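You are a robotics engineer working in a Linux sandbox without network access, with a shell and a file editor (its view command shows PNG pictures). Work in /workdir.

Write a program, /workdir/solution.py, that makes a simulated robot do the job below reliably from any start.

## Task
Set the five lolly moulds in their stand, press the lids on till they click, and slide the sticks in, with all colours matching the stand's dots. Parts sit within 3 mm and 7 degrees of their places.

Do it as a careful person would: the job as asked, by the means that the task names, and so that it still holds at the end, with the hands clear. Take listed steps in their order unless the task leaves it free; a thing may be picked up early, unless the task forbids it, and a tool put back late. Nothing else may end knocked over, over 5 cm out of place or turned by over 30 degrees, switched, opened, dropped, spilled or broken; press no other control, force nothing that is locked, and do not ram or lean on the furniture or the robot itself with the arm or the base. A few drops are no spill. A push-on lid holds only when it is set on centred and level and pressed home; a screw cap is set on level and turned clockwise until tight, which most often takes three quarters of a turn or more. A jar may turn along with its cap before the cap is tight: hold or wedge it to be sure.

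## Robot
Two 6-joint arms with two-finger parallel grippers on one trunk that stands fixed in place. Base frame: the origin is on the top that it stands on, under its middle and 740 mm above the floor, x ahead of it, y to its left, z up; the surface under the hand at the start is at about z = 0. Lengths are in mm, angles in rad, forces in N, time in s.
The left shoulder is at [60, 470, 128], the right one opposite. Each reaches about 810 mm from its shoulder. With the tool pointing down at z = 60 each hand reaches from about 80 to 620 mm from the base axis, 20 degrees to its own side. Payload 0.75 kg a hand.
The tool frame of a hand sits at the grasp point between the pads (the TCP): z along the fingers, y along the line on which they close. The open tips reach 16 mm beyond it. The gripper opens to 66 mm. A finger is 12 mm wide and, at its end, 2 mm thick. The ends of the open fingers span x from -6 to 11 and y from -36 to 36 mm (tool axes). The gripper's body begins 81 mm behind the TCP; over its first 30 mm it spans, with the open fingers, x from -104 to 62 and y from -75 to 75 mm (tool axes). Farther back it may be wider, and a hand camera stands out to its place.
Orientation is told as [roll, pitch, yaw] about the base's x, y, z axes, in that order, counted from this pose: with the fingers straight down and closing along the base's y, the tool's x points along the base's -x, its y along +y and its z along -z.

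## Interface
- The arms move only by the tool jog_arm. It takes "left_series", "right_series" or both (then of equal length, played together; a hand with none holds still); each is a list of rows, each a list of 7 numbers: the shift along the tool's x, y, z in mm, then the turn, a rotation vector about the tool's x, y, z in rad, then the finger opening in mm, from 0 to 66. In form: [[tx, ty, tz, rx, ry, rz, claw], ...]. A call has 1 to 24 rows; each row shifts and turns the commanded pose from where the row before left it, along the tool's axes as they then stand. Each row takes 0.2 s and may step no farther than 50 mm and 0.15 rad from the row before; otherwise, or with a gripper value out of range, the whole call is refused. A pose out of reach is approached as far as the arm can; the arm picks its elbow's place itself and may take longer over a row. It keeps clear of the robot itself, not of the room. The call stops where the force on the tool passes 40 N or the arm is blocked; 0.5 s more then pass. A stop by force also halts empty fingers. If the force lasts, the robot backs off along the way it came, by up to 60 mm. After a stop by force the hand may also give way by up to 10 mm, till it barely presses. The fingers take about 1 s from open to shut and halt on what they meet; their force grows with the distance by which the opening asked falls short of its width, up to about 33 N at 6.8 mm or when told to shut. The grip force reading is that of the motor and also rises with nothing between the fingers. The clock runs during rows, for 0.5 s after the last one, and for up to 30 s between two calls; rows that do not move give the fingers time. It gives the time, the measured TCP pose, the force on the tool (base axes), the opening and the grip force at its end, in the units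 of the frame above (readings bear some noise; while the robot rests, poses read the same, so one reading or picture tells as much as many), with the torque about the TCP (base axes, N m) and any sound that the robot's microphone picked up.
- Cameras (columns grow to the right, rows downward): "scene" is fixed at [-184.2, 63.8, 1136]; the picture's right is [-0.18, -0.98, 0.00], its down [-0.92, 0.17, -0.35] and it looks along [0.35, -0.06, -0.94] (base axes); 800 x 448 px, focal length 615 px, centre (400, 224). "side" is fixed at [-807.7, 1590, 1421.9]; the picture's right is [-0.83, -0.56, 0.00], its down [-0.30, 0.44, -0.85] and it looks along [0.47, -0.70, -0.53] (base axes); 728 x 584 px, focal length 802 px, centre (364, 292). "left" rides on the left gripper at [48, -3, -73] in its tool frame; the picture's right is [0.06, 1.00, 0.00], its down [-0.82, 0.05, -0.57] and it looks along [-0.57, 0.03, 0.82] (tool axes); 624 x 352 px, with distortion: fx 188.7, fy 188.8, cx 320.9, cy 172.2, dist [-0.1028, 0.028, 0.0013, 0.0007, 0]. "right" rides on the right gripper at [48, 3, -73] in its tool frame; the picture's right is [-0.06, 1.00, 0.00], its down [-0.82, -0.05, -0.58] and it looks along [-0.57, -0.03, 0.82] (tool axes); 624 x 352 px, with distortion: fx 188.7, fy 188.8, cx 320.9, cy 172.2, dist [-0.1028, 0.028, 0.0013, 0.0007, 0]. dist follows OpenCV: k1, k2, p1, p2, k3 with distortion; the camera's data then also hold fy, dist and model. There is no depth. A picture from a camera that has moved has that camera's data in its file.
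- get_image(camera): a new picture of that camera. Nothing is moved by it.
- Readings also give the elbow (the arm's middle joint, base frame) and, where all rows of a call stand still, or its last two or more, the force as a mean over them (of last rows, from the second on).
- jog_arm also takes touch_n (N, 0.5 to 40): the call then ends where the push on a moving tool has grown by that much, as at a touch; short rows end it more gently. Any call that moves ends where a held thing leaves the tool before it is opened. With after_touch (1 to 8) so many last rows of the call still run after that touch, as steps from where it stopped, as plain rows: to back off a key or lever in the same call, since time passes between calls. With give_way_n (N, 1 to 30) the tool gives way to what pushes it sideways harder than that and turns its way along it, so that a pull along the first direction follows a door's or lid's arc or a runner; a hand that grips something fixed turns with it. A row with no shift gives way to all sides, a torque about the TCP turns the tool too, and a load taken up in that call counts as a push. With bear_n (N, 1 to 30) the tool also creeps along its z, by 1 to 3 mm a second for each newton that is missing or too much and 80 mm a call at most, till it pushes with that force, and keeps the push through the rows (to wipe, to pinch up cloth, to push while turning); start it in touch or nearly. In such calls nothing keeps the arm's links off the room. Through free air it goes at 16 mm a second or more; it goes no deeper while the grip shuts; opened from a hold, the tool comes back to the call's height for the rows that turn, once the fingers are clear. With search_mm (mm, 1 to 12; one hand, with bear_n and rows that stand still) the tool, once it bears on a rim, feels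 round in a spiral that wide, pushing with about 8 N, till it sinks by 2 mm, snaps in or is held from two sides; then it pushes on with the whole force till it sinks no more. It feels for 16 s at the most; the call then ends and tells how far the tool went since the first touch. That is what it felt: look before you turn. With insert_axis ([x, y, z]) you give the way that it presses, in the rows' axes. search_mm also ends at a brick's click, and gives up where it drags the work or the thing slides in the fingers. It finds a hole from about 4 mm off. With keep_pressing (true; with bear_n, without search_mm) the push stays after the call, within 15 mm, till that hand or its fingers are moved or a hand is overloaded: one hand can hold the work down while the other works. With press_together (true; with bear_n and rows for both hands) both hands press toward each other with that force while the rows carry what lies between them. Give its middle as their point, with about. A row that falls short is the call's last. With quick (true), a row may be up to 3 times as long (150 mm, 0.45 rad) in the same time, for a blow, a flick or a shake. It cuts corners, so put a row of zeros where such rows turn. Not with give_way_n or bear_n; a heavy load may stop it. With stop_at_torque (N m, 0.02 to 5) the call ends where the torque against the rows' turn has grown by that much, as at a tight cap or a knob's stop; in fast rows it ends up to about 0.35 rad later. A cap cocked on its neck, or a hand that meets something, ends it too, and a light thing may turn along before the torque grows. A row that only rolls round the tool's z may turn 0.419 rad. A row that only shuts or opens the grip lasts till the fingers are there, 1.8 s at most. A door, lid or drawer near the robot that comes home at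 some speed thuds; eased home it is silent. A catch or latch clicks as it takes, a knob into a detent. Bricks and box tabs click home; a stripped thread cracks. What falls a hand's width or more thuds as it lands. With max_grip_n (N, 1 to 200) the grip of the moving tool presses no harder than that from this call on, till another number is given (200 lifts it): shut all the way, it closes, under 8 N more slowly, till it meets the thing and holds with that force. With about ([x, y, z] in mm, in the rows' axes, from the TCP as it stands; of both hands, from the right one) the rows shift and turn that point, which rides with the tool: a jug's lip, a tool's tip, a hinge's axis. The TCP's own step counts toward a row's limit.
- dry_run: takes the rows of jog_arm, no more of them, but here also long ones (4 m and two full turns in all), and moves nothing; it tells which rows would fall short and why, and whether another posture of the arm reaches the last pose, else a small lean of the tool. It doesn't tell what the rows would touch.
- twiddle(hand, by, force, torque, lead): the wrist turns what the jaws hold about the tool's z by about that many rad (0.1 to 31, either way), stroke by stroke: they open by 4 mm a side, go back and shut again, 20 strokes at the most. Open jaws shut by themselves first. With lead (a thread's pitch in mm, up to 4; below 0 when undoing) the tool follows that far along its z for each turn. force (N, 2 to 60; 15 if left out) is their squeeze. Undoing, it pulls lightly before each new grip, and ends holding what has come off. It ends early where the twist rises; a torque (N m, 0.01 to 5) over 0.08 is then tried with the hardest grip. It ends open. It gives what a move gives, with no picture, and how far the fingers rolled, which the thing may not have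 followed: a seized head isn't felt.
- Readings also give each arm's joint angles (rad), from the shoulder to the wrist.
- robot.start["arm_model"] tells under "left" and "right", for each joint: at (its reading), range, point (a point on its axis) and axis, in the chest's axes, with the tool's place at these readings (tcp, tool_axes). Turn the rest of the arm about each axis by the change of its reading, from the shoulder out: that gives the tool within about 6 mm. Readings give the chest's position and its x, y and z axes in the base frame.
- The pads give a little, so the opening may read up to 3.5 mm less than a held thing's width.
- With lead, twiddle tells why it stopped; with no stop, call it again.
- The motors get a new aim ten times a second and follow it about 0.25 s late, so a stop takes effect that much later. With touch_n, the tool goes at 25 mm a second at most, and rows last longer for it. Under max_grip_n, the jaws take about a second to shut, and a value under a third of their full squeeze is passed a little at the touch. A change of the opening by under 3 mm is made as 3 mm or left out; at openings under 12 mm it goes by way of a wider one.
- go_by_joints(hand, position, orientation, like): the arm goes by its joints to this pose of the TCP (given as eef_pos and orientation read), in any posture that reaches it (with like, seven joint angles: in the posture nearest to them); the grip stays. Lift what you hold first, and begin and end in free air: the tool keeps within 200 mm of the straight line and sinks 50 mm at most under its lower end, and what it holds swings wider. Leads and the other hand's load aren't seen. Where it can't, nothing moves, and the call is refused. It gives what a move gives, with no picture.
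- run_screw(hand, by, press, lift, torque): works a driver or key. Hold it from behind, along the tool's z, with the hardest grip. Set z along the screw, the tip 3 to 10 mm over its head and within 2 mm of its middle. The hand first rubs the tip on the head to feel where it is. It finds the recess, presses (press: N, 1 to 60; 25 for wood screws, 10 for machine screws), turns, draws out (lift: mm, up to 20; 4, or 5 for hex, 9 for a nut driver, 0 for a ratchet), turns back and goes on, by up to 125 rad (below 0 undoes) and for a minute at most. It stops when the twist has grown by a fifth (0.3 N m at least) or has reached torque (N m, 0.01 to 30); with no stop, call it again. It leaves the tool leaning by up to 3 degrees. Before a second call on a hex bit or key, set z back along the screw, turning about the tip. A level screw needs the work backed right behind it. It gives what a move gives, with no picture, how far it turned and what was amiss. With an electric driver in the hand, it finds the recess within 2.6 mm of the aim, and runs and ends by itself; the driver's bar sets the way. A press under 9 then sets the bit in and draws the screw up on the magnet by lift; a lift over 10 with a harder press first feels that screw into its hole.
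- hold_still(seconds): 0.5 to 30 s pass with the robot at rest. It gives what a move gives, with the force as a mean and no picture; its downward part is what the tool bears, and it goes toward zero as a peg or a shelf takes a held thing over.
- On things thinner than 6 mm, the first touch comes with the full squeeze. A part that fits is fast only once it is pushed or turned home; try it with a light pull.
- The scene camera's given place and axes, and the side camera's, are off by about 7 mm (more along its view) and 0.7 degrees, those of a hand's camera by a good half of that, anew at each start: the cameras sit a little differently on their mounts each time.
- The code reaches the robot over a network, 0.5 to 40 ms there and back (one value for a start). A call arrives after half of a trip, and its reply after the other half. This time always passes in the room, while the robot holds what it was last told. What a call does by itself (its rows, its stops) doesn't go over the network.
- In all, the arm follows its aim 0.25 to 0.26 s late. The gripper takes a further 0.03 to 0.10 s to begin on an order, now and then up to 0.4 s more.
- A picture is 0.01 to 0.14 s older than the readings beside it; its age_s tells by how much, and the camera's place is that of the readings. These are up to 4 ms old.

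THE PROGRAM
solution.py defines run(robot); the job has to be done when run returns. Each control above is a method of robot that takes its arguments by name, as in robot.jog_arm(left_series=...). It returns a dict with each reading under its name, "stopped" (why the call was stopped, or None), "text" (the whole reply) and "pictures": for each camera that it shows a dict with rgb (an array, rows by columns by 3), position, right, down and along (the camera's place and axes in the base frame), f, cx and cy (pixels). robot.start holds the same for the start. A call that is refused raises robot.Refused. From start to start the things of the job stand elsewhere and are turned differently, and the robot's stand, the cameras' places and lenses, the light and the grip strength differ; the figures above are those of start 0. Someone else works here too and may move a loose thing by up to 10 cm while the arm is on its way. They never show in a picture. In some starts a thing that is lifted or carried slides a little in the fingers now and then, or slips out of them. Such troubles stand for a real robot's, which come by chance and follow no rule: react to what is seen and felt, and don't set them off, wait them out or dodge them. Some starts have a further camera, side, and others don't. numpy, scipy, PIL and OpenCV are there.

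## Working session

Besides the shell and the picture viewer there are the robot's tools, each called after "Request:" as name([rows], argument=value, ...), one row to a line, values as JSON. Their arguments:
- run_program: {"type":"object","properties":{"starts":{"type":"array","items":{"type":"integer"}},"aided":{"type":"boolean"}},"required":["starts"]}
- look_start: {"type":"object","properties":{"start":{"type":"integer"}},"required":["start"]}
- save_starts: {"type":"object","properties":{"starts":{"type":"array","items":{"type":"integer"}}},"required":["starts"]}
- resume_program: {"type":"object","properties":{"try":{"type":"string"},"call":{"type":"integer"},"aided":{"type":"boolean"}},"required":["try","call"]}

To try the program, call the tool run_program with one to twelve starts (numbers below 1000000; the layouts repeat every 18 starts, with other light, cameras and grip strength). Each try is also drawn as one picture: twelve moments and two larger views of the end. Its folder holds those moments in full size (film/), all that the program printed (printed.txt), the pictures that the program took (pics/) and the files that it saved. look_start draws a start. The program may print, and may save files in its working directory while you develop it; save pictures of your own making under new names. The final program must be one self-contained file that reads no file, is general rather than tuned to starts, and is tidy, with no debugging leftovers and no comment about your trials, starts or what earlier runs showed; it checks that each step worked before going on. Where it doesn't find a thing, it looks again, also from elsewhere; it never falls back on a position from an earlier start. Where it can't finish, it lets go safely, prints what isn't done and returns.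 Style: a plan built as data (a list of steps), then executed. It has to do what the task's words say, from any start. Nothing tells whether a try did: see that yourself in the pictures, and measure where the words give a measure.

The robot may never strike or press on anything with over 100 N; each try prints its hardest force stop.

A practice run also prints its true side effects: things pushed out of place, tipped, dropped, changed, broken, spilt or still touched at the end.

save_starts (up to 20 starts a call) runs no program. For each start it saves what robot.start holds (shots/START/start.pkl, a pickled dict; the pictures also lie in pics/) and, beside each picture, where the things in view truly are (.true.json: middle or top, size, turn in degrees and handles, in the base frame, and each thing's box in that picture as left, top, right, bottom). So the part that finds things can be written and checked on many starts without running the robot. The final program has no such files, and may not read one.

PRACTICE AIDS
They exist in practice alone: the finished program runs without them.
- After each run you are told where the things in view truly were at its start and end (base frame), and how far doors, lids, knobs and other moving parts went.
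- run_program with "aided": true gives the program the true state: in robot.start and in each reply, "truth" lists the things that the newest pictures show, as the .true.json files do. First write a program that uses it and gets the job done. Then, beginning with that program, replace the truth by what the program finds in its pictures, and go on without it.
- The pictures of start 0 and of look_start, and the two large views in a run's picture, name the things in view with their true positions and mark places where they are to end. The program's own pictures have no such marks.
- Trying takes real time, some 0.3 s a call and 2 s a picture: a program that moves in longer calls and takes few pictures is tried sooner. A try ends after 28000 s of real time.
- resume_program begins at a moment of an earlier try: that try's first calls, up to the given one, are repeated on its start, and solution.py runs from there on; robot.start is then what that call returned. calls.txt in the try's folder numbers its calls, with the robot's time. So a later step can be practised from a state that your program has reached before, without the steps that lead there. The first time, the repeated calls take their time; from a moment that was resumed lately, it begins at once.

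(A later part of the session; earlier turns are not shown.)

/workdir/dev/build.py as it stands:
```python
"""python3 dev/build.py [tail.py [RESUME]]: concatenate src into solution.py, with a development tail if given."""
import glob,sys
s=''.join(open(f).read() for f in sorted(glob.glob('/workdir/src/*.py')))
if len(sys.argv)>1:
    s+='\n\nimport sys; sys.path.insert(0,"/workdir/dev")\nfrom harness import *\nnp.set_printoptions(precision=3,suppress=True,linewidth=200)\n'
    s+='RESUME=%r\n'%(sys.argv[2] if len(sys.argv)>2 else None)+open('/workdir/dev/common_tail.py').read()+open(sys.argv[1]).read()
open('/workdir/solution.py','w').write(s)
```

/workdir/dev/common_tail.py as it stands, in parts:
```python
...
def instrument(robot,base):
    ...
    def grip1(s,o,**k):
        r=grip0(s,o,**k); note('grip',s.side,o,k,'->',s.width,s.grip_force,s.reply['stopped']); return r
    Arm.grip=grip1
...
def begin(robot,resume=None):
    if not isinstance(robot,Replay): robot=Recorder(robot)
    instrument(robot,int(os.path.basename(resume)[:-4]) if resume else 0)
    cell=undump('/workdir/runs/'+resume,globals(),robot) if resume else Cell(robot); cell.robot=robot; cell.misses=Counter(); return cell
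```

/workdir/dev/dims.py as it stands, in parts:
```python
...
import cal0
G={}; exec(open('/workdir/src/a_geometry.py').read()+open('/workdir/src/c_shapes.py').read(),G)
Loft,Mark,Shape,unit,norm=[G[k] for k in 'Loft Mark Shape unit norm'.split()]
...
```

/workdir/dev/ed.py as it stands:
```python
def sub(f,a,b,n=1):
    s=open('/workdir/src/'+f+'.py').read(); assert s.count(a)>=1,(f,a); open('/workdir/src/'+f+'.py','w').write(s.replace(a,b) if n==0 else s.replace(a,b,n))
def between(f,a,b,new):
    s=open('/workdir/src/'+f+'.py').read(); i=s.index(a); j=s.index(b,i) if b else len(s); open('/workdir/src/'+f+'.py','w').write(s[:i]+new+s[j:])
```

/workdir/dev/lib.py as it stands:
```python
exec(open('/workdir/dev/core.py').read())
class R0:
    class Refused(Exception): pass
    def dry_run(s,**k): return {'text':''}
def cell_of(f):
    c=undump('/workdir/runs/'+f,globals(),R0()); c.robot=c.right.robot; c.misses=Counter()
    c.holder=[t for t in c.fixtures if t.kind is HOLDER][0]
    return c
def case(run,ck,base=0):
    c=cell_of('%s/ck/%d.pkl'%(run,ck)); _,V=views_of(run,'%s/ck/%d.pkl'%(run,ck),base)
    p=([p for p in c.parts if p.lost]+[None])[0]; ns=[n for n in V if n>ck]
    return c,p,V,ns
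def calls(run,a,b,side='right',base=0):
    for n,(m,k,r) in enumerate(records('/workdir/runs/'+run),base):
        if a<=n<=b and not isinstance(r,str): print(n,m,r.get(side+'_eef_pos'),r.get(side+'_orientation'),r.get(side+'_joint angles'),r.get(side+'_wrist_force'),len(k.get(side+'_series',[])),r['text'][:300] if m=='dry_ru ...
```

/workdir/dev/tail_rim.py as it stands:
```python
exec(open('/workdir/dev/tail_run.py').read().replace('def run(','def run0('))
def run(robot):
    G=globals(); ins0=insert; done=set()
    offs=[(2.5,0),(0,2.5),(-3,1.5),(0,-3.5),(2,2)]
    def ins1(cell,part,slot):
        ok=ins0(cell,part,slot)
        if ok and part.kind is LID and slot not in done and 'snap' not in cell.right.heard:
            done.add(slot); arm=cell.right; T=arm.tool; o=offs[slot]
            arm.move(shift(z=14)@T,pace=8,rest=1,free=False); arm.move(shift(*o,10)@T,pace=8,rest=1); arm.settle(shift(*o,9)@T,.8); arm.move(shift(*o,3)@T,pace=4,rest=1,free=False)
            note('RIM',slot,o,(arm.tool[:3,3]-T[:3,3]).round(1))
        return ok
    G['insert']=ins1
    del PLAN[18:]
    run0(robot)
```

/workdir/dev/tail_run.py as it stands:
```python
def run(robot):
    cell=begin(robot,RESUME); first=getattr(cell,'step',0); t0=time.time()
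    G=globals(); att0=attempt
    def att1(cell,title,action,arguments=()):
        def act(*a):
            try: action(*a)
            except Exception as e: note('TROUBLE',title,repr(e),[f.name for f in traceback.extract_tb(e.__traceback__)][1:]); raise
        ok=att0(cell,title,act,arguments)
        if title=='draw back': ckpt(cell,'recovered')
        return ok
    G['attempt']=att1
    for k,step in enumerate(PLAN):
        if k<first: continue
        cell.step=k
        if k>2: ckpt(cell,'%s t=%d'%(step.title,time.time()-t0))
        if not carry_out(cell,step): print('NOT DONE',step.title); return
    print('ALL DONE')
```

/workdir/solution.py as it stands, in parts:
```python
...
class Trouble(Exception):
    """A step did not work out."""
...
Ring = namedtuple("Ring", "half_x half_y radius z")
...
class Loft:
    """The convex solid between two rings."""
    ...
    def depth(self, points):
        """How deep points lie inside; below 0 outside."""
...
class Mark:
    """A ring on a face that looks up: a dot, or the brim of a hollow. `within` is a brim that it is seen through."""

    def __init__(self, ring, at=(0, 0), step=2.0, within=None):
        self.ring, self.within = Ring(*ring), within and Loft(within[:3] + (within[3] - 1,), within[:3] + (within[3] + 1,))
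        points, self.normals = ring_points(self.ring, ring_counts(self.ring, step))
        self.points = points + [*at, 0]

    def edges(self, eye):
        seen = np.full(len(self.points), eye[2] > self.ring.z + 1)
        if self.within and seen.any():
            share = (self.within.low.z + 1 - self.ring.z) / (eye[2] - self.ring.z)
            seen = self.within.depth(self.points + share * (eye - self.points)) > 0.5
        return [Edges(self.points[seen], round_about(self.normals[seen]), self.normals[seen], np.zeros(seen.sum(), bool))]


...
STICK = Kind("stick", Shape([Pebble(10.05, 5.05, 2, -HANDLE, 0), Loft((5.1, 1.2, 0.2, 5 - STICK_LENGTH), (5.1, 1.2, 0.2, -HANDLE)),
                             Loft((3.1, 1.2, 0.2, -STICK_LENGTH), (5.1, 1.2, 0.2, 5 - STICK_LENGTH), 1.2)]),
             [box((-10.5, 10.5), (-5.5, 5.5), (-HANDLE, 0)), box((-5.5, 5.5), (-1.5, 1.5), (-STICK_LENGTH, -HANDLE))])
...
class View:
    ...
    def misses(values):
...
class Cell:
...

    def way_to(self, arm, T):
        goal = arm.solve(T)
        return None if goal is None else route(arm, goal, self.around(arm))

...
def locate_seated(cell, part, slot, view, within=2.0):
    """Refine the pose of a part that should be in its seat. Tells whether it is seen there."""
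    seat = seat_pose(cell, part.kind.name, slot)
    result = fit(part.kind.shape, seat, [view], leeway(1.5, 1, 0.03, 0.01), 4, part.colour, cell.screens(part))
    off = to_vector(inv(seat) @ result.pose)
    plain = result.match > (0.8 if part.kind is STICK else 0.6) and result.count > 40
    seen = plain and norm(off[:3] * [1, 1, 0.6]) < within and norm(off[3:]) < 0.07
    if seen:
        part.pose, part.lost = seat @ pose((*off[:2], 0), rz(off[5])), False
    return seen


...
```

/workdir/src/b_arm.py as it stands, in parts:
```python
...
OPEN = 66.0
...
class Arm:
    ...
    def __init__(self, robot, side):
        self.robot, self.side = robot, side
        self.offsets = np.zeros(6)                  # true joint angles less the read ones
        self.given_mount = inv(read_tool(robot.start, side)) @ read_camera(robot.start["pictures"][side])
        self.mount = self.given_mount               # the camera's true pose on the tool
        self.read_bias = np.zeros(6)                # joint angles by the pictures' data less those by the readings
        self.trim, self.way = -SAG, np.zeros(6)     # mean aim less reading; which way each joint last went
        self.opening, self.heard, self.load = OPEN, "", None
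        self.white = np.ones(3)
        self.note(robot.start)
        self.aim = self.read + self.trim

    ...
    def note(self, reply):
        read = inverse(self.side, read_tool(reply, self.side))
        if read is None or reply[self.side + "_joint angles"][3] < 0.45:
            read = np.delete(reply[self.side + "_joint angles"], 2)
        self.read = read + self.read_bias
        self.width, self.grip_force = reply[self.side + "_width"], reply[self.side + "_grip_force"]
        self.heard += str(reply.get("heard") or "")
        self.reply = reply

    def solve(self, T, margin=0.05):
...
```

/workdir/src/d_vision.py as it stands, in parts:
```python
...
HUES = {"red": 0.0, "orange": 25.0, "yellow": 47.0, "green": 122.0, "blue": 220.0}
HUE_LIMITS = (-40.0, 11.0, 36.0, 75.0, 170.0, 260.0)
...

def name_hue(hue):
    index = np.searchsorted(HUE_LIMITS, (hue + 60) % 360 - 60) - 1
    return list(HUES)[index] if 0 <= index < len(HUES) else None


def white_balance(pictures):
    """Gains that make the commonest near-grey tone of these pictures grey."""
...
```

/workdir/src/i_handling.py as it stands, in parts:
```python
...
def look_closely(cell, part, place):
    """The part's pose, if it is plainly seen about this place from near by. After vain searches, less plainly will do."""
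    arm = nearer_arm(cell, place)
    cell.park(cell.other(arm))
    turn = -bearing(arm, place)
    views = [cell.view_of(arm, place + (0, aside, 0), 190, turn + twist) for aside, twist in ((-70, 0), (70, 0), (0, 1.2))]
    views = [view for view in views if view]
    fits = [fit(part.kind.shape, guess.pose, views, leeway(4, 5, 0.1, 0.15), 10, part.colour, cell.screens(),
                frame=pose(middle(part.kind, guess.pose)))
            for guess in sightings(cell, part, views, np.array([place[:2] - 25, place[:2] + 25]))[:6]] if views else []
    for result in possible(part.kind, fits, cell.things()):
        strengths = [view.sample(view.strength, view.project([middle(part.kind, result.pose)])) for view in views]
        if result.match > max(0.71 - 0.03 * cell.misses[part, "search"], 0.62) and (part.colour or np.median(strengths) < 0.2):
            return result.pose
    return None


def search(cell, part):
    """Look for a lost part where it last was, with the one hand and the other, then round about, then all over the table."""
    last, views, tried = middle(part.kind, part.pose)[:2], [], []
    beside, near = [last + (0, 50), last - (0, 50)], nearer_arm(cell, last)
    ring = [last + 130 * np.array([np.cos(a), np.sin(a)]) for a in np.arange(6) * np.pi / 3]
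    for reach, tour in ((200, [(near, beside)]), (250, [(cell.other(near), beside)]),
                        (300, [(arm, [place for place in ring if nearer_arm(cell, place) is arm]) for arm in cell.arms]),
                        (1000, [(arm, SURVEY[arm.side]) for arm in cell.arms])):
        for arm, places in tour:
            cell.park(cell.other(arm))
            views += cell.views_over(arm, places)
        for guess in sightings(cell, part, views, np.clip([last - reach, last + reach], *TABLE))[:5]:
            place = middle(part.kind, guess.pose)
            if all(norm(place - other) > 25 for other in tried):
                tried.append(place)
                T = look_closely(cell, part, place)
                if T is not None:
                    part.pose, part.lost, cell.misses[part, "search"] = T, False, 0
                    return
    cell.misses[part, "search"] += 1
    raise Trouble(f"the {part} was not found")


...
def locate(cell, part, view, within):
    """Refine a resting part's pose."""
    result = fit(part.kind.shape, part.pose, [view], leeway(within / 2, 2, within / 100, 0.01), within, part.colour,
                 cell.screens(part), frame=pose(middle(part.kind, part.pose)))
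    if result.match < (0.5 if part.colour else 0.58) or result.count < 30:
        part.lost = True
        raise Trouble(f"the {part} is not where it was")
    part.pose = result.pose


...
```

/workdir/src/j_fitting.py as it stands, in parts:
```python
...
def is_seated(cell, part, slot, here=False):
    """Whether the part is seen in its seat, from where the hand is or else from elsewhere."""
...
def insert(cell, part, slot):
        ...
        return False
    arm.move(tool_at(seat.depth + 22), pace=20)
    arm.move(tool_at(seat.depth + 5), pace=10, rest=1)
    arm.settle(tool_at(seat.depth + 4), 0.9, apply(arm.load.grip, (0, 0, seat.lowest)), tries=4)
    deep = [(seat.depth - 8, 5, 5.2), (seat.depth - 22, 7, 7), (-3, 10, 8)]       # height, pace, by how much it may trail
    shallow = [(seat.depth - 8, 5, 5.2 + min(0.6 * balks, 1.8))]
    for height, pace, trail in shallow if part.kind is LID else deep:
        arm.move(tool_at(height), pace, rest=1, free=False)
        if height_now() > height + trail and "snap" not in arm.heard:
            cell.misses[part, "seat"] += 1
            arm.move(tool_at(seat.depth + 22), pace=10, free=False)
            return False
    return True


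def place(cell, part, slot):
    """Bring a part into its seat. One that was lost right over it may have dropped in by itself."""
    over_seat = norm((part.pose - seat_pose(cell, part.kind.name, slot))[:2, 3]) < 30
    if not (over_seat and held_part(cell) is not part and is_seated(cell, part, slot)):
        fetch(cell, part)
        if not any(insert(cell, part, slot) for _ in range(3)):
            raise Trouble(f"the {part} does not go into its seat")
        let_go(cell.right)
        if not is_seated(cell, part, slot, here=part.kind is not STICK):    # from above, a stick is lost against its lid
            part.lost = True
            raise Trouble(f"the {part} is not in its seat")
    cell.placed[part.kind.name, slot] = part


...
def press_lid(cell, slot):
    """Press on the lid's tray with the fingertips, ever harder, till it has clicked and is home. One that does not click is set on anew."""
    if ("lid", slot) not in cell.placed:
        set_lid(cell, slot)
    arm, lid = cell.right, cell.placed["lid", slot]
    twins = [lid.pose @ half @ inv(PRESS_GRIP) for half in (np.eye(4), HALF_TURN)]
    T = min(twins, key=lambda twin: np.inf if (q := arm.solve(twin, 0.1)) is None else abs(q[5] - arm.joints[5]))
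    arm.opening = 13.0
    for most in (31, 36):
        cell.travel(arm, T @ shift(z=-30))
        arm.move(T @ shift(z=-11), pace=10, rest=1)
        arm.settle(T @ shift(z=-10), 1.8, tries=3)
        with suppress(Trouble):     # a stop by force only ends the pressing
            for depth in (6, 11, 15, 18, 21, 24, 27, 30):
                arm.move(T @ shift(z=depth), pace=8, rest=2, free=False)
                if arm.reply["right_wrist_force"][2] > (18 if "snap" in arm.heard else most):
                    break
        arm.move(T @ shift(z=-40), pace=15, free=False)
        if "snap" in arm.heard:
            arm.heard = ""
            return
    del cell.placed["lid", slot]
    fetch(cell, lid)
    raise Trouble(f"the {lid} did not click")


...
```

```bash
cd /workdir && cat > /tmp/e4.py <<'E'
exec(open('/workdir/dev/ed.py').read())
sub('h_job','''    def way_to(self, arm, T):''','''    def leniency(self, part):
        """By how much less plainly a part need be seen: the oftener it was missed, the more."""
        return min(0.03 * self.misses[part, "sight"], 0.1)

    def miss(self, part, message):
        """Note that a part was not seen where it was sought."""
        part.lost = True
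        self.misses[part, "sight"] += 1
        return Trouble(f"the {part} {message}")

    def way_to(self, arm, T):''')
sub('i_handling','''from near by. After vain searches, less plainly will do."""''','''from near by."""''')
sub('i_handling','''max(0.71 - 0.03 * cell.misses[part, "search"], 0.62)''','''0.73 - cell.leniency(part)''')
sub('i_handling','''part.pose, part.lost, cell.misses[part, "search"] = T, False, 0''','''part.pose, part.lost = T, False''')
sub('i_handling','''    cell.misses[part, "search"] += 1
    raise Trouble(f"the {part} was not found")''','''    raise cell.miss(part, "was not found")''')
sub('i_handling','''    if result.match < (0.5 if part.colour else 0.58) or result.count < 30:
        part.lost = True
        raise Trouble(f"the {part} is not where it was")''','''    if result.match < 0.56 - cell.leniency(part) or result.count < 30:
        raise cell.miss(part, "is not where it was")''')
sub('j_fitting','''result.match > (0.8 if part.kind is STICK else 0.6) and''','''result.match > (0.8 if part.kind is STICK else 0.6) - cell.leniency(part) and''')
sub('j_fitting','''            part.lost = True
            raise Trouble(f"the {part} is not in its seat")''','''            raise cell.miss(part, "is not in its seat")''')
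sub('c_shapes','''    """A ring on a face that looks up: a dot, or the brim of a hollow. `within` is a brim that it is seen through."""

    def __init__(self, ring, at=(0, 0), step=2.0, within=None):
        self.ring, self.within = Ring(*ring), within and Loft(within[:3] + (within[3] - 1,), within[:3] + (within[3] + 1,))
''','''    """A ring on a face that looks up: a dot, or the brim of a hollow."""

    def __init__(self, ring, at=(0, 0), step=2.0):
        self.ring = Ring(*ring)
''')
sub('c_shapes','''        if self.within and seen.any():
            share = (self.within.low.z + 1 - self.ring.z) / (eye[2] - self.ring.z)
            seen = self.within.depth(self.points + share * (eye - self.points)) > 0.5
''','')
E
python3 /tmp/e4.py; sed -i 's/0.73 - cell.leniency/0.71 - cell.leniency/' src/i_handling.py; grep -n "leniency" src/*.py; cat > dev/unused.py <<'E'
import ast,collections,sys
src=open('/workdir/solution.py').read(); t=ast.parse(src)
used=collections.Counter()
for n in ast.walk(t):
    if isinstance(n,ast.Name) and isinstance(n.ctx,ast.Load): used[n.id]+=1
    if isinstance(n,ast.Attribute) and isinstance(n.ctx,ast.Load): used[n.attr]+=1
for n in ast.walk(t):
    if isinstance(n,(ast.FunctionDef,ast.ClassDef)) and not used[n.name] and not n.name.startswith('__'): print('unused def',n.name)
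    if isinstance(n,(ast.Import,ast.ImportFrom)):
        for a in n.names:
            if not used[a.asname or a.name]: print('unused import',a.name)
    if isinstance(n,ast.Name) and isinstance(n.ctx,ast.Store) and not used[n.id] and n.id!='_': print('unused name',n.id,n.lineno)
    if isinstance(n,ast.Attribute) and isinstance(n.ctx,ast.Store) and not used[n.attr]: print('unused attr',n.attr,n.lineno)
    if isinstance(n,ast.FunctionDef):
        loads={m.id for m in ast.walk(n) if isinstance(m,ast.Name) and isinstance(m.ctx,ast.Load)}
        for a in n.args.args:
            if a.arg not in loads and a.arg!='self': print('unused arg',n.name,a.arg)
        for m in ast.walk(n):
            if isinstance(m,ast.Name) and isinstance(m.ctx,ast.Store) and m.id not in loads and m.id!='_': print('unused local',n.name,m.id)
print('lines',src.count('\n'),'longest',max(map(len,src.splitlines())),'over 130:',sum(len(l)>130 for l in src.splitlines()))
E
python3 dev/build.py; python3 dev/unused.py
```

```text
src/h_job.py:55:    def leniency(self, part):
src/i_handling.py:42:        if result.match > 0.71 - cell.leniency(part) and (part.colour or np.median(strengths) < 0.2):
src/i_handling.py:157:    if result.match < 0.56 - cell.leniency(part) or result.count < 30:
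src/j_fitting.py:52:    plain = result.match > (0.8 if part.kind is STICK else 0.6) - cell.leniency(part) and result.count > 40
unused def name_hue
unused def run
unused attr grip_force 190
lines 1830 longest 147 over 130: 18
```

```bash
cd /workdir && cat > /tmp/e5.py <<'E'
exec(open('/workdir/dev/ed.py').read())
sub('d_vision','''def name_hue(hue):
    index = np.searchsorted(HUE_LIMITS, (hue + 60) % 360 - 60) - 1
    return list(HUES)[index] if 0 <= index < len(HUES) else None


''','')
sub('b_arm','''        self.width, self.grip_force = reply[self.side + "_width"], reply[self.side + "_grip_force"]
        self.heard += str(reply.get("heard") or "")
        self.reply = reply
''','''        self.width, self.reply = reply[self.side + "_width"], reply
        self.clicked |= "snap" in str(reply.get("heard"))
''')
sub('b_arm','''self.opening, self.heard, self.load = OPEN, "", None''','''self.opening, self.clicked, self.load = OPEN, False, None''')
sub('j_fitting','''and "snap" not in arm.heard:''','''and not arm.clicked:''')
sub('j_fitting','''(18 if "snap" in arm.heard else most)''','''(18 if arm.clicked else most)''')
sub('j_fitting','''        if "snap" in arm.heard:
            arm.heard = ""
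''','''        if arm.clicked:
            arm.clicked = False
''')
sub('j_fitting','''        if not is_seated(cell, part, slot, here=part.kind is not STICK):    # from above, a stick is lost against its lid
''','''        from_above = part.kind is not STICK         # a stick is lost against its lid from there
        if not is_seated(cell, part, slot, from_above) and not cell.right.clicked:
''')
E
python3 /tmp/e5.py; grep -n "heard\|grip_force" src/*.py dev/common_tail.py dev/tail_r*.py dev/tail_drop.py dev/tail_beside.py; sed -i "s/s.grip_force/s.reply[s.side+'_grip_force']/; s/cell.misses=Counter()/cell.misses=Counter(); cell.right.clicked=cell.left.clicked=False/" dev/common_tail.py; sed -i "s/c.misses=Counter()/c.misses=Counter(); c.right.clicked=c.left.clicked=False/" dev/lib.py; sed -i "s/'snap' not in cell.right.heard/not cell.right.clicked/" dev/tail_rim.py;  python3 dev/build.py; python3 dev/unused.py; awk 'length>130{print FILENAME": "FNR": "$0}' src/*.py; grep -n "HUES" src/*.py
```

```text
src/b_arm.py:94:        self.clicked |= "snap" in str(reply.get("heard"))
dev/common_tail.py:30:        r=grip0(s,o,**k); note('grip',s.side,o,k,'->',s.width,s.grip_force,s.reply['stopped']); return r
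dev/common_tail.py:37:            if 'sound' in l or 'heard' in l: note('SOUND',l[:200])
dev/tail_rim.py:7:        if ok and part.kind is LID and slot not in done and 'snap' not in cell.right.heard:
unused def run
lines 1825 longest 147 over 130: 18
src/b_arm.py: 120:         """Whether the arm can go along these true joint angles, and `then` to each of some more, without meeting the robot's body."""
src/c_shapes.py: 152: STICK = Kind("stick", Shape([Pebble(10.05, 5.05, 2, -HANDLE, 0), Loft((5.1, 1.2, 0.2, 5 - STICK_LENGTH), (5.1, 1.2, 0.2, -HANDLE)),
src/c_shapes.py: 163: PEDESTAL = Kind("arm's base", Shape([Loft((74, 74, 60, 0), (74, 74, 60, 75), 30), Loft((45, 45, 30, 75), (45, 45, 30, 170), 30)]), [])
src/d_vision.py: 59:         bent = np.stack([x * gain + 2 * p1 * x * y + p2 * (r2 + 2 * x * x), y * gain + p1 * (r2 + 2 * y * y) + 2 * p2 * x * y], -1)
src/d_vision.py: 113:         along, out = (self.project(points + 0.1 * v @ T[:3, :3].T) - self.project(points) for v in (edges.tangents, edges.outward))
src/d_vision.py: 189:                 found.append((slopes, *view.find_edges(pixels, normals, span, colour_ends, colour and view.tint(colour)), weights))
src/f_finding.py: 14:          Rest(MOULD, pose((0, 0, 20.6), rx(0.085 - np.pi / 2)) @ shift(z=MOULD_LENGTH / 2) @ QUARTER_TURN, 2 * np.pi, 34.0, (13, 42.5)),
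src/f_finding.py: 80:         if result.match > 0.52 and result.count > 30 and all(apart(other.pose @ inv(rest.pose), place)[0] > 2 * min(rest.half) for other in found):
src/f_finding.py: 97:             total[k] += np.sum(seen * np.clip(2 * (view.sample(view.tint(None), inner) - view.sample(view.tint(None), outer)), -1, 1), 1)
src/g_room.py: 5: FINGER_SECTIONS = np.array([(-81, -32, 29, 27), (-38, -30, 24, 24), (-25, -21, 19, 18.5), (16, -5, 10, 2.5)])   # z, x from, x to, thickness
src/g_room.py: 9:                                 for low, high, thickness in [[np.interp(z, FINGER_SECTIONS[:, 0], c) for c in FINGER_SECTIONS.T[1:]]]])
src/g_room.py: 75:         return np.min([[gap(there, [thing], ROOMY) for thing in things] + [min(there[:, 2].min() + 10, ROOMY)] for there in placed], axis=0)
src/h_job.py: 18: SURVEY = {"right": [(30, -610), (170, -520), (100, -330), (150, -130), (330, -330), (310, -520), (500, -500), (480, -330), (470, -150)],
src/h_job.py: 153:     for rest, colour, showing, area, count in wanted + [(MOULD_LYING, None, views["right"] + views["left"], MOULD_AREA, len(SLOTS))]:
src/i_handling.py: 89:                   @ pose((along, 0, 0), axes @ rz(turn * np.pi / 2)), opening, cost + 20 * abs(tilt) + 30 * abs(lean) + 2.5 * rank)
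src/i_handling.py: 165:     for roll, swing_by, slide in [(0, *both) for both in product((0, -0.3, 0.3, -0.6, 0.6), (0, 10))] + [(-0.17, 0, 0), (0.17, 0, 0)]:
src/i_handling.py: 239:     for pull, lean, toward, yaw, arm in product(pulls if top[2] < 60 else (), (0.02, 0.25, 0.5, 0.7), headings, headings[::2], cell.arms):
src/j_fitting.py: 156:     """Press on the lid's tray with the fingertips, ever harder, till it has clicked and is home. One that does not click is set on anew."""
src/d_vision.py:5:HUES = {"red": 0.0, "orange": 25.0, "yellow": 47.0, "green": 122.0, "blue": 220.0}
src/d_vision.py:89:                index, hue = list(HUES).index(colour), (self.hue + 60) % 360 - 60
src/f_finding.py:109:    tops = [result.pose[:3, 3] * [1, 1, 0] for colour in HUES for result in find(STICK_STANDING, colour, views, behind)]
src/f_finding.py:119:                                  for view in showing) for colour in HUES]) / max(len(showing), 1)
src/f_finding.py:128:    return Thing(HOLDER, T), [Thing(STICK, T @ pose(seats[k]) @ STICK_STANDING.pose, colour) for colour, k in zip(HUES, places)]
src/h_job.py:119:    cell.colours = [list(HUES)[rank] for rank in np.argsort(np.argsort(cell.hues))]
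src/h_job.py:152:    wanted = [(LID_UPRIGHT, colour, views["right"], TABLE, 1) for colour in HUES]
```

```bash
cd /workdir && ls && wc -l src/*.py solution.py && awk 'length>130 {print FILENAME": "FNR": "length}' src/*.py && grep -n "HUES" src/*.py
```

```text
__pycache__
dev
pics
runs
shots
solution.py
src
start0
v
    97 src/a_geometry.py
   218 src/b_arm.py
   175 src/c_shapes.py
   201 src/d_vision.py
   105 src/e_stand.py
   128 src/f_finding.py
   109 src/g_room.py
   156 src/h_job.py
   366 src/i_handling.py
   220 src/j_fitting.py
    50 src/z_run.py
  1825 solution.py
  3650 total
src/b_arm.py: 120: 134
src/c_shapes.py: 152: 131
src/c_shapes.py: 163: 134
src/d_vision.py: 59: 131
src/d_vision.py: 113: 131
src/d_vision.py: 189: 131
src/f_finding.py: 14: 136
src/f_finding.py: 80: 147
src/f_finding.py: 97: 137
src/g_room.py: 5: 140
src/g_room.py: 9: 135
src/g_room.py: 75: 140
src/h_job.py: 18: 136
src/h_job.py: 153: 133
src/i_handling.py: 89: 131
src/i_handling.py: 165: 134
src/i_handling.py: 239: 138
src/j_fitting.py: 156: 140
src/d_vision.py:5:HUES = {"red": 0.0, "orange": 25.0, "yellow": 47.0, "green": 122.0, "blue": 220.0}
src/d_vision.py:89:                index, hue = list(HUES).index(colour), (self.hue + 60) % 360 - 60
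src/f_finding.py:109:    tops = [result.pose[:3, 3] * [1, 1, 0] for colour in HUES for result in find(STICK_STANDING, colour, views, behind)]
src/f_finding.py:119:                                  for view in showing) for colour in HUES]) / max(len(showing), 1)
src/f_finding.py:128:    return Thing(HOLDER, T), [Thing(STICK, T @ pose(seats[k]) @ STICK_STANDING.pose, colour) for colour, k in zip(HUES, places)]
src/h_job.py:119:    cell.colours = [list(HUES)[rank] for rank in np.argsort(np.argsort(cell.hues))]
src/h_job.py:152:    wanted = [(LID_UPRIGHT, colour, views["right"], TABLE, 1) for colour in HUES]
```

```bash
cd /workdir && cat src/a_geometry.py src/b_arm.py src/c_shapes.py
```

```text
"""Lolly set: seat five moulds in their stand, press the lids on, slide the sticks in.

Each arm first learns its joint offsets and its camera's mount from the stand's dots. The left hand
lifts each lying mould and passes it to the right hand, which does all the fitting. Parts are located
by fitting their outlines to the hand cameras' pictures: on the table, in the fingers and in place.
Lengths are in mm and angles in rad; a pose is a 4 x 4 matrix.
"""
from collections import Counter, namedtuple
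from contextlib import suppress
from dataclasses import dataclass
from itertools import combinations, islice, product

import cv2
import numpy as np
from scipy.optimize import least_squares, linear_sum_assignment
from scipy.spatial.transform import Rotation


class Trouble(Exception):
    """A step did not work out."""


# ---------------------------------------------------------------- poses

def rx(a):
    c, s = np.cos(a), np.sin(a)
    return np.array([[1, 0, 0], [0, c, -s], [0, s, c]])


def ry(a):
    c, s = np.cos(a), np.sin(a)
    return np.array([[c, 0, s], [0, 1, 0], [-s, 0, c]])


def rz(a):
    c, s = np.cos(a), np.sin(a)
    return np.array([[c, -s, 0], [s, c, 0], [0, 0, 1]])


def pose(place=(0, 0, 0), turn=np.eye(3)):
    T = np.eye(4)
    T[:3, :3], T[:3, 3] = turn, place
    return T


def shift(x=0.0, y=0.0, z=0.0):
    return pose((x, y, z))


def turned(turn):
    return pose((0, 0, 0), turn)


def inv(T):
    return pose(-T[:3, :3].T @ T[:3, 3], T[:3, :3].T)


def apply(T, points):
    return np.asarray(points, float) @ T[:3, :3].T + T[:3, 3]


def to_vector(T):
    return np.r_[T[:3, 3], Rotation.from_matrix(T[:3, :3]).as_rotvec()]


def from_vector(v):
    return pose(v[:3], Rotation.from_rotvec(v[3:6]).as_matrix())


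def norm(v):
    return np.linalg.norm(v, axis=-1)


def unit(v):
    return v / np.maximum(norm(v), 1e-9)[..., None]


def apart(A, B):
    """Distance and angle between two poses."""
    v = to_vector(inv(A) @ B)
    return norm(v[:3]), norm(v[3:])


def blend(A, B, share):
    return A @ from_vector(to_vector(inv(A) @ B) * share)


def heading(v):
    return np.arctan2(v[1], v[0])


DOWN = np.diag([-1.0, 1.0, -1.0])
HALF_TURN = turned(rz(np.pi))


def hand_down(x, y, z, yaw=0.0, pitch=0.0, roll=0.0):
    return pose((x, y, z), rz(yaw) @ ry(pitch) @ rx(roll) @ DOWN)


# ---------------------------------------------------------------- the arms

MIRROR = {"right": 1, "left": -1}
SHOULDER = np.array([60.0, -470.0, 128.0])
UPPER_ARM, FOREARM, HAND = np.array([60.0, 0.0, 300.0]), 300.0, 199.7
LOWEST = np.array([-3.05, -1.81, 0.04, -3.05, -1.83, -3.05])
HIGHEST = np.array([3.05, 1.22, 3.10, 3.05, 2.19, 3.05])
FRICTION = np.array([0.006, 0.011, 0.0095, 0.004, 0.003, 0.006])   # by how much a moving joint trails its aim
SAG = np.array([0.0, 0.016, 0.009, 0.0, -0.001, 0.0])              # by how much it hangs below its aim
OPEN = 66.0


def shoulder(side):
    return SHOULDER * [1, MIRROR[side], 1]


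def forward(side, q):
    s = MIRROR[side]
    R = rz(s * q[0]) @ ry(q[1])
    place = shoulder(side) + R @ UPPER_ARM
    R = R @ ry(q[2])
    place = place + FOREARM * R[:, 2]
    R = R @ rz(s * q[3]) @ ry(q[4]) @ rz(s * q[5])
    return pose(place + HAND * R[:, 2], R)


def inverse(side, T):
    """Joint angles for a tool pose, elbow up and wrist bent down; None where it is out of reach."""
    s = MIRROR[side]
    wrist = T[:3, 3] - HAND * T[:3, 2] - shoulder(side)
    out, upper, crook = np.hypot(*wrist[:2]), norm(UPPER_ARM), np.arctan2(UPPER_ARM[0], UPPER_ARM[2])
    cosine = (wrist @ wrist - upper ** 2 - FOREARM ** 2) / (2 * upper * FOREARM)
    if abs(cosine) > 1:
        return None
    bend = np.arccos(cosine)
    lift = np.arctan2(out, wrist[2]) - np.arctan2(FOREARM * np.sin(bend), upper + FOREARM * cosine) - crook
    W = (rz(heading(wrist)) @ ry(lift + bend + crook)).T @ T[:3, :3]
    return np.array([s * heading(wrist), lift, bend + crook, s * np.arctan2(W[1, 2], W[0, 2]),
                     np.arccos(np.clip(W[2, 2], -1, 1)), s * np.arctan2(W[2, 1], -W[2, 0])])


def jacobian(side, q, point=(0, 0, 0)):
    """How a point of the tool moves and turns (base axes) with each joint."""
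    T = forward(side, q)
    columns = []
    for step in np.eye(6) * 1e-5:
        N = forward(side, q + step)
        spin = N[:3, :3] @ T[:3, :3].T
        columns.append(np.r_[apply(N, point) - apply(T, point), spin[2, 1], spin[0, 2], spin[1, 0]] / 1e-5)
    return np.array(columns).T


def read_tool(reply, side):
    roll, pitch, yaw = reply[side + "_orientation"]
    return hand_down(*reply[side + "_eef_pos"], yaw, pitch, roll)


def read_camera(picture):
    axes = np.c_[picture["right"], picture["down"], picture["along"]]
    return pose(picture["position"], Rotation.from_matrix(axes).as_matrix())


class Arm:
    """One arm. It is told true poses, and makes up for its joints' offsets, sag and friction."""

    def __init__(self, robot, side):
        self.robot, self.side = robot, side
        self.offsets = np.zeros(6)                  # true joint angles less the read ones
        self.given_mount = inv(read_tool(robot.start, side)) @ read_camera(robot.start["pictures"][side])
        self.mount = self.given_mount               # the camera's true pose on the tool
        self.read_bias = np.zeros(6)                # joint angles by the pictures' data less those by the readings
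        self.trim, self.way = -SAG, np.zeros(6)     # mean aim less reading; which way each joint last went
        self.opening, self.clicked, self.load = OPEN, False, None
        self.white = np.ones(3)
        self.note(robot.start)
        self.aim = self.read + self.trim

    @property
    def joints(self):
        return self.read + self.offsets

    @property
    def tool(self):
        return forward(self.side, self.joints)

    def note(self, reply):
        read = inverse(self.side, read_tool(reply, self.side))
        if read is None or reply[self.side + "_joint angles"][3] < 0.45:
            read = np.delete(reply[self.side + "_joint angles"], 2)
        self.read = read + self.read_bias
        self.width, self.reply = reply[self.side + "_width"], reply
        self.clicked |= "snap" in str(reply.get("heard"))

    def solve(self, T, margin=0.05):
        """True joint angles for a tool pose, or None if they are near the end of their range or near a dead point."""
        q = inverse(self.side, T)
        out = norm((apply(T, (0, 0, -HAND)) - shoulder(self.side))[:2])
        if q is None or q[2] < 0.35 + margin or q[4] < 0.25 or out < 100:
            return None
        read = q - self.offsets
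        return q if np.all(read > LOWEST + margin) and np.all(read < HIGHEST - margin) else None

    def go_by_joints(self, q):
        """Go to these true joint angles by a call that takes its aim whole, so that no error of earlier steps is left in it."""
        aim = np.clip(q - self.offsets - SAG, LOWEST, HIGHEST)
        aim[2] = max(aim[2], 0.35)
        T = forward(self.side, aim)
        self.note(self.robot.go_by_joints(
            hand=self.side, position=T[:3, 3].tolist(), like=np.insert(aim, 2, 0.0).tolist(),
            orientation=Rotation.from_matrix(T[:3, :3] @ DOWN).as_euler("xyz").tolist()))
        self.aim, self.trim, self.way = aim, -SAG, np.zeros(6)

    def rows_through(self, aims):
        poses = [forward(self.side, aim) for aim in [self.aim, *aims]]
        return [to_vector(inv(A) @ B).tolist() + [self.opening] for A, B in zip(poses, poses[1:])]

    def can_follow(self, path, then=()):
        """Whether the arm can go along these true joint angles, and `then` to each of some more, without meeting the robot's body."""
        stops = [*path[::-1][::len(path) // (23 - len(then)) + 1][::-1], *then]
        rows = self.rows_through([q - self.offsets + self.trim for q in stops])
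        return not rows or "fall short" not in self.robot.dry_run(**{self.side + "_series": rows})["text"]

    def send(self, aims, rest=0, **options):
        """Go through these aims, in rows that the robot accepts, and rest for so many rows."""
        stops = [self.aim]
        for aim in aims:
            distance, angle = apart(forward(self.side, stops[-1]), forward(self.side, aim))
            stops += list(np.linspace(stops[-1], aim, int(max(distance / 44, angle / 0.13)) + 2)[1:])
        rows = self.rows_through(stops[1:]) + [[0.0] * 6 + [self.opening]] * rest
        for first in range(0, len(rows), 24):
            self.note(self.robot.jog_arm(**{self.side + "_series": rows[first:first + 24]}, **options))
            if self.reply["stopped"]:
                self.aim = self.read
                if self.load and f"({self.side} hand): the held thing left" in self.reply["stopped"]:
                    self.lose_load()
                raise Trouble(self.reply["stopped"].split(";")[0])
            if "out of reach" in self.reply["text"]:
                self.aim = self.read + self.trim + FRICTION * self.way
                raise Trouble(f"the {self.side} arm fell short")
        self.aim = stops[-1]
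        if self.load and self.width < 5:
            self.lose_load()
            raise Trouble("the held thing left the fingers")

    def lose_load(self):
        part, grip = self.load
        part.pose, part.lost, self.load = self.tool @ grip, True, None

    def learn(self, before):
        """In free air, what is left between aim and reading tells how far the joints that moved hang below their aim."""
        lead = self.aim - self.read
        trim = np.where(np.abs(self.read - before) > 0.0015, 0.3 * self.trim + 0.7 * (lead - FRICTION * self.way), self.trim)
        trim = np.clip(trim, lead - FRICTION, lead + FRICTION)
        distance, angle = apart(forward(self.side, self.read), forward(self.side, self.read + trim + SAG))
        if distance > 30 or angle > 0.08:
            raise Trouble(f"the {self.side} arm is held up")
        self.trim = np.clip(trim, -SAG - 0.06, -SAG + 0.06)

    def follow(self, path, rest=0, free=True):
        """Go through these true joint angles; `free` if nothing is to be touched."""
        aims, before, last = [], self.read, self.joints
        for q in path:
            moves = np.abs(q - last) > 0.0012
            self.way, last = np.where(moves, np.sign(q - last), self.way), np.where(moves, q, last)
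            aims.append(q - self.offsets + self.trim + FRICTION * self.way)
        self.send(aims, rest)
        if free:
            self.learn(before)

    def line_to(self, T, pace=30.0):
        distance, angle = apart(self.tool, T)
        count = int(max(distance / pace, angle * 350 / pace)) + 1
        path = [inverse(self.side, blend(self.tool, T, k / count)) for k in range(1, count + 1)]
        if any(q is None for q in path) or np.abs(np.diff([self.joints] + path, axis=0)).max() > 1:
            raise Trouble(f"the {self.side} arm cannot go straight there")
        return path

    def move(self, T, pace=30.0, rest=0, free=True):
        self.follow(self.line_to(T, pace), rest, free)

    def settle(self, T, within=1.0, point=(0, 0, 0), tries=6):
        """Bring a point of the tool to its place. The light wrist joints take up what the heavy ones stick short of."""
        for _ in range(tries):
            miss = np.r_[apply(T, point) - apply(self.tool, point),
                         Rotation.from_matrix(T[:3, :3] @ self.tool[:3, :3].T).as_rotvec()]
            if norm(miss[:3] @ T[:3, :3] * [1, 1, 0.5]) < within and norm(miss[3:]) < 0.008 + 0.008 * within:
                return
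            if norm(miss[:3]) > 14:
                raise Trouble(f"the {self.side} arm is held up")
            J = jacobian(self.side, self.joints, point)
            step = np.linalg.lstsq(J, miss, rcond=None)[0]
            loose = np.abs(step) > [0.003, 0.004, 0.004, 0, 0, 0]
            weights = np.array([1, 1, 0.3, 40, 40, 40])
            step = np.zeros(6)
            step[loose] = np.linalg.lstsq(J[:, loose] * weights[:, None], miss * weights, rcond=None)[0]
            self.nudge(step)

    def nudge(self, step):
        """Move the joints by small steps, each from the edge of its friction."""
        go = np.abs(step) > 0.0008
        self.way = np.where(go, np.sign(step), self.way)
        before = self.read
        self.send([np.where(go, self.read + step + self.trim + FRICTION * self.way, self.aim)])
        self.learn(before)

    def grip(self, opening, **options):
        self.opening = float(min(opening, OPEN))
        self.send([], rest=1, **options)

    def look(self):
        picture = self.robot.get_image(camera=self.side)["pictures"][self.side]
        read = inverse(self.side, read_camera(picture) @ inv(self.given_mount))
        if read is not None and np.abs(read - self.read).max() < 0.02:
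            self.read_bias = self.read_bias + 0.6 * (read - self.read)
            self.read = read
        return View(picture, self)


# ---------------------------------------------------------------- shapes
# A part's x runs along its width, its y along its thickness and its z up, as it stands in the stand.

Ring = namedtuple("Ring", "half_x half_y radius z")
Edges = namedtuple("Edges", "points tangents outward outer")


def ring_points(ring, counts):
    """Points round a rounded rectangle, counter-clockwise, with their outward normals."""
    n_x, n_y, n_corner = counts
    core = np.array([ring.half_x, ring.half_y]) - ring.radius
    bend = (np.arange(n_corner) + 0.5) / n_corner * np.pi / 2
    along_x, along_y = (np.arange(n_x) + 0.5) / n_x, (np.arange(n_y) + 0.5) / n_y
    angle = np.r_[np.zeros(n_y), bend, np.full(n_x, np.pi / 2), bend + np.pi / 2]
    x = np.r_[np.ones(n_y + n_corner), 1 - 2 * along_x, -np.ones(n_corner)]
    y = np.r_[2 * along_y - 1, np.ones(n_x + 2 * n_corner)]
    normals = np.c_[np.cos(angle), np.sin(angle), 0 * angle]
    half = np.c_[x * core[0], y * core[1], 0 * x] + ring.radius * normals
    return np.r_[half, -half] + [0, 0, ring.z], np.r_[normals, -normals]


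def ring_counts(ring, step):
    return (int(round(2 * (ring.half_x - ring.radius) / step)), int(round(2 * (ring.half_y - ring.radius) / step)),
            max(2, int(round(1.6 * ring.radius / step))))


def round_about(normals):
    return np.c_[-normals[:, 1], normals[:, 0], 0 * normals[:, 0]]


class Loft:
    """The convex solid between two rings."""

    def __init__(self, low, high, step=2.0):
        self.low, self.high, self.step = Ring(*low), Ring(*high), step
        counts = ring_counts(self.high, step)
        self.bottom, self.normals = ring_points(self.low, counts)
        self.top, _ = ring_points(self.high, counts)
        self.tangents = round_about(self.normals)
        self.sides = unit(np.cross(self.tangents, self.top - self.bottom))
        self.bounds = np.array([f(np.r_[self.bottom, self.top], axis=0) for f in (np.min, np.max)])

    def depth(self, points):
        """How deep points lie inside; below 0 outside."""
        low, high = np.array(self.low), np.array(self.high)
        share = np.clip((points[..., 2:] - low[3]) / (high[3] - low[3]), 0, 1)
        ring = low[:3] + share * (high - low)[:3]
        over = np.abs(points[..., :2]) - ring[..., :2] + ring[..., 2:]
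        across = ring[..., 2] - norm(np.maximum(over, 0)) - np.minimum(over.max(-1), 0)
        return np.minimum(across, np.minimum(points[..., 2] - low[3], high[3] - points[..., 2]))

    def edges(self, eye):
        facing = np.einsum("ij,ij->i", unit(eye - self.top), self.sides)
        found = []
        for points, up in ((self.bottom, -1), (self.top, 1)):
            cap = up * (eye[2] - points[0, 2]) > 0
            seen = (facing > 0) | cap
            outward = self.sides + [0, 0, up]
            found.append(Edges(points[seen], self.tangents[seen], outward[seen], ((facing > 0) != cap)[seen]))
        count = max(2, int((self.high.z - self.low.z) / self.step))
        share = ((np.arange(count) + 0.5) / count)[:, None]
        for i in np.nonzero((facing > 0) != (np.roll(facing, -1) > 0))[0]:
            j = (i + 1) % len(facing)
            mix = facing[i] / (facing[i] - facing[j])
            a, b, side = (v[i] + mix * (v[j] - v[i]) for v in (self.bottom, self.top, self.sides))
            found.append(Edges(a + share * (b - a), np.tile(unit(b - a), (count, 1)), np.tile(side, (count, 1)),
                               np.ones(count, bool)))
        return found


class Pebble(Loft):
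    """A block with all its edges rounded, so that only its outline shows."""

    def __init__(self, half_x, half_y, radius, low, high):
        super().__init__((half_x, half_y, radius, low), (half_x, half_y, radius, high))
        self.radius = radius
        self.core = Loft(*[(half_x - radius, half_y - radius, 0.2, z) for z in (low + radius, high - radius)], step=1.5)

    def edges(self, eye):
        points, tangents, outward, outer = map(np.concatenate, zip(*self.core.edges(eye)))
        aside = unit(np.cross(tangents, points - eye))
        aside *= np.sign(np.sum(aside * outward, 1))[:, None]
        return [Edges(*(column[outer] for column in (points + self.radius * aside, tangents, aside, outer)))]


class Mark:
    """A ring on a face that looks up: a dot, or the brim of a hollow."""

    def __init__(self, ring, at=(0, 0), step=2.0):
        self.ring = Ring(*ring)
        points, self.normals = ring_points(self.ring, ring_counts(self.ring, step))
        self.points = points + [*at, 0]

    def edges(self, eye):
        seen = np.full(len(self.points), eye[2] > self.ring.z + 1)
        return [Edges(self.points[seen], round_about(self.normals[seen]), self.normals[seen], np.zeros(seen.sum(), bool))]


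class Shape:
    def __init__(self, solids, marks=()):
        self.solids, self.marks = list(solids), list(marks)

    def hides(self, points, eye, skip=None, margin=-0.2):
        """Which points lie behind this shape as seen from the eye."""
        hidden, sight = np.zeros(len(points), bool), eye - points + 1e-9
        for solid in self.solids:
            if solid is not skip:
                ends = (solid.bounds[:, None] + np.array([-margin, margin])[:, None, None] - points) / sight
                first, last = np.maximum(ends.min(0).max(1), 0), np.minimum(ends.max(0).min(1), 1)
                near = first < last
                if near.any():
                    share = first[near, None] + np.linspace(0.04, 0.96, 9) * (last - first)[near, None]
                    hidden[near] |= solid.depth(points[near, None] + share[..., None] * sight[near, None]).max(1) > -margin
        return hidden

    def edges(self, eye):
        found = []
        for piece in self.solids + self.marks:
            mine = Edges(*map(np.concatenate, zip(*piece.edges(eye))))
            seen = ~self.hides(mine.points, eye, skip=piece) if piece in self.solids else slice(None)
            found.append([column[seen] for column in mine])
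        return Edges(*map(np.concatenate, zip(*found)))


def box(xs, ys, zs):
    return np.array([xs, ys, zs], float).T


def box_points(corners, step=10.0):
    """Points on a box's faces."""
    lines = [np.linspace(a, b, int(np.ceil((b - a) / step)) + 1) for a, b in corners.T]
    grid = np.stack(np.meshgrid(*lines, indexing="ij"), -1).reshape(-1, 3)
    return grid[((grid == corners[0]) | (grid == corners[1])).any(1)]


Kind = namedtuple("Kind", "name shape boxes")

MOULD_LENGTH, COLLAR = 85.0, 15.0      # a mould's origin is the middle of its mouth
MOULD = Kind("mould", Shape([Loft((23, 14, 5, -COLLAR), (23, 14, 5, 0)),
                             Loft((17, 8.8, 4, -MOULD_LENGTH), (21, 11.5, 4, -COLLAR))], [Mark((19.7, 10.6, 3, 0))]),
             [box((-23, 23), (-14, 14), (-COLLAR, 0)), box((-20, 20), (-11, 11), (-MOULD_LENGTH, -COLLAR))])

LID_HEIGHT, LID_FLOOR = 17.0, 10.0     # a lid's origin is the middle of its underside
LID = Kind("lid", Shape([Loft((26, 17, 5.5, 0), (26, 17, 5.5, LID_HEIGHT))], [Mark((23.9, 15, 3.8, LID_HEIGHT))]),
           [box((-26, 26), (-17, 17), (0, LID_HEIGHT))])
LID_FLIP = pose((0, 0, LID_HEIGHT), rx(np.pi))
SLIT = box_points(box((-5, 5), (-1, 1), (6, 6)), 0.5)

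STICK_LENGTH, HANDLE = 103.0, 44.0     # a stick's origin is the middle of its top
STICK = Kind("stick", Shape([Pebble(10.05, 5.05, 2, -HANDLE, 0), Loft((5.1, 1.2, 0.2, 5 - STICK_LENGTH), (5.1, 1.2, 0.2, -HANDLE)),
                             Loft((3.1, 1.2, 0.2, -STICK_LENGTH), (5.1, 1.2, 0.2, 5 - STICK_LENGTH), 1.2)]),
             [box((-10.5, 10.5), (-5.5, 5.5), (-HANDLE, 0)), box((-5.5, 5.5), (-1.5, 1.5), (-STICK_LENGTH, -HANDLE))])

STICK_TOP, HOLDER_TOP, STICK_PITCH = 109.0, 64.0, 34.0
HOLDER = Kind("stick holder", Shape([Loft((22, 83, 1, 0), (22, 83, 1, HOLDER_TOP), 5)]),
              [box((-22, 22), (-83, 83), (0, HOLDER_TOP))])

CARD = Kind("card", Shape([Loft((148.5, 210, 1, -1.5), (148.5, 210, 1, 0), 16)]),     # its z points out of its face
            [box((-149, 149), (-211, 211), (-60, 0)), box((-80, 70), (-211, 211), (-130, -60))])

PEDESTAL = Kind("arm's base", Shape([Loft((74, 74, 60, 0), (74, 74, 60, 75), 30), Loft((45, 45, 30, 75), (45, 45, 30, 170), 30)]), [])
LINK = Kind("upper arm", Shape([Loft((45, 38, 25, 0), (45, 38, 25, 300), 30)]), [])


@dataclass(eq=False)
class Thing:
    kind: Kind
    pose: np.ndarray
    colour: str = None
    lost: bool = False      # then the pose is where it was last known to be

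    def __str__(self):
        return f"{self.colour or ''} {self.kind.name}".strip()
```

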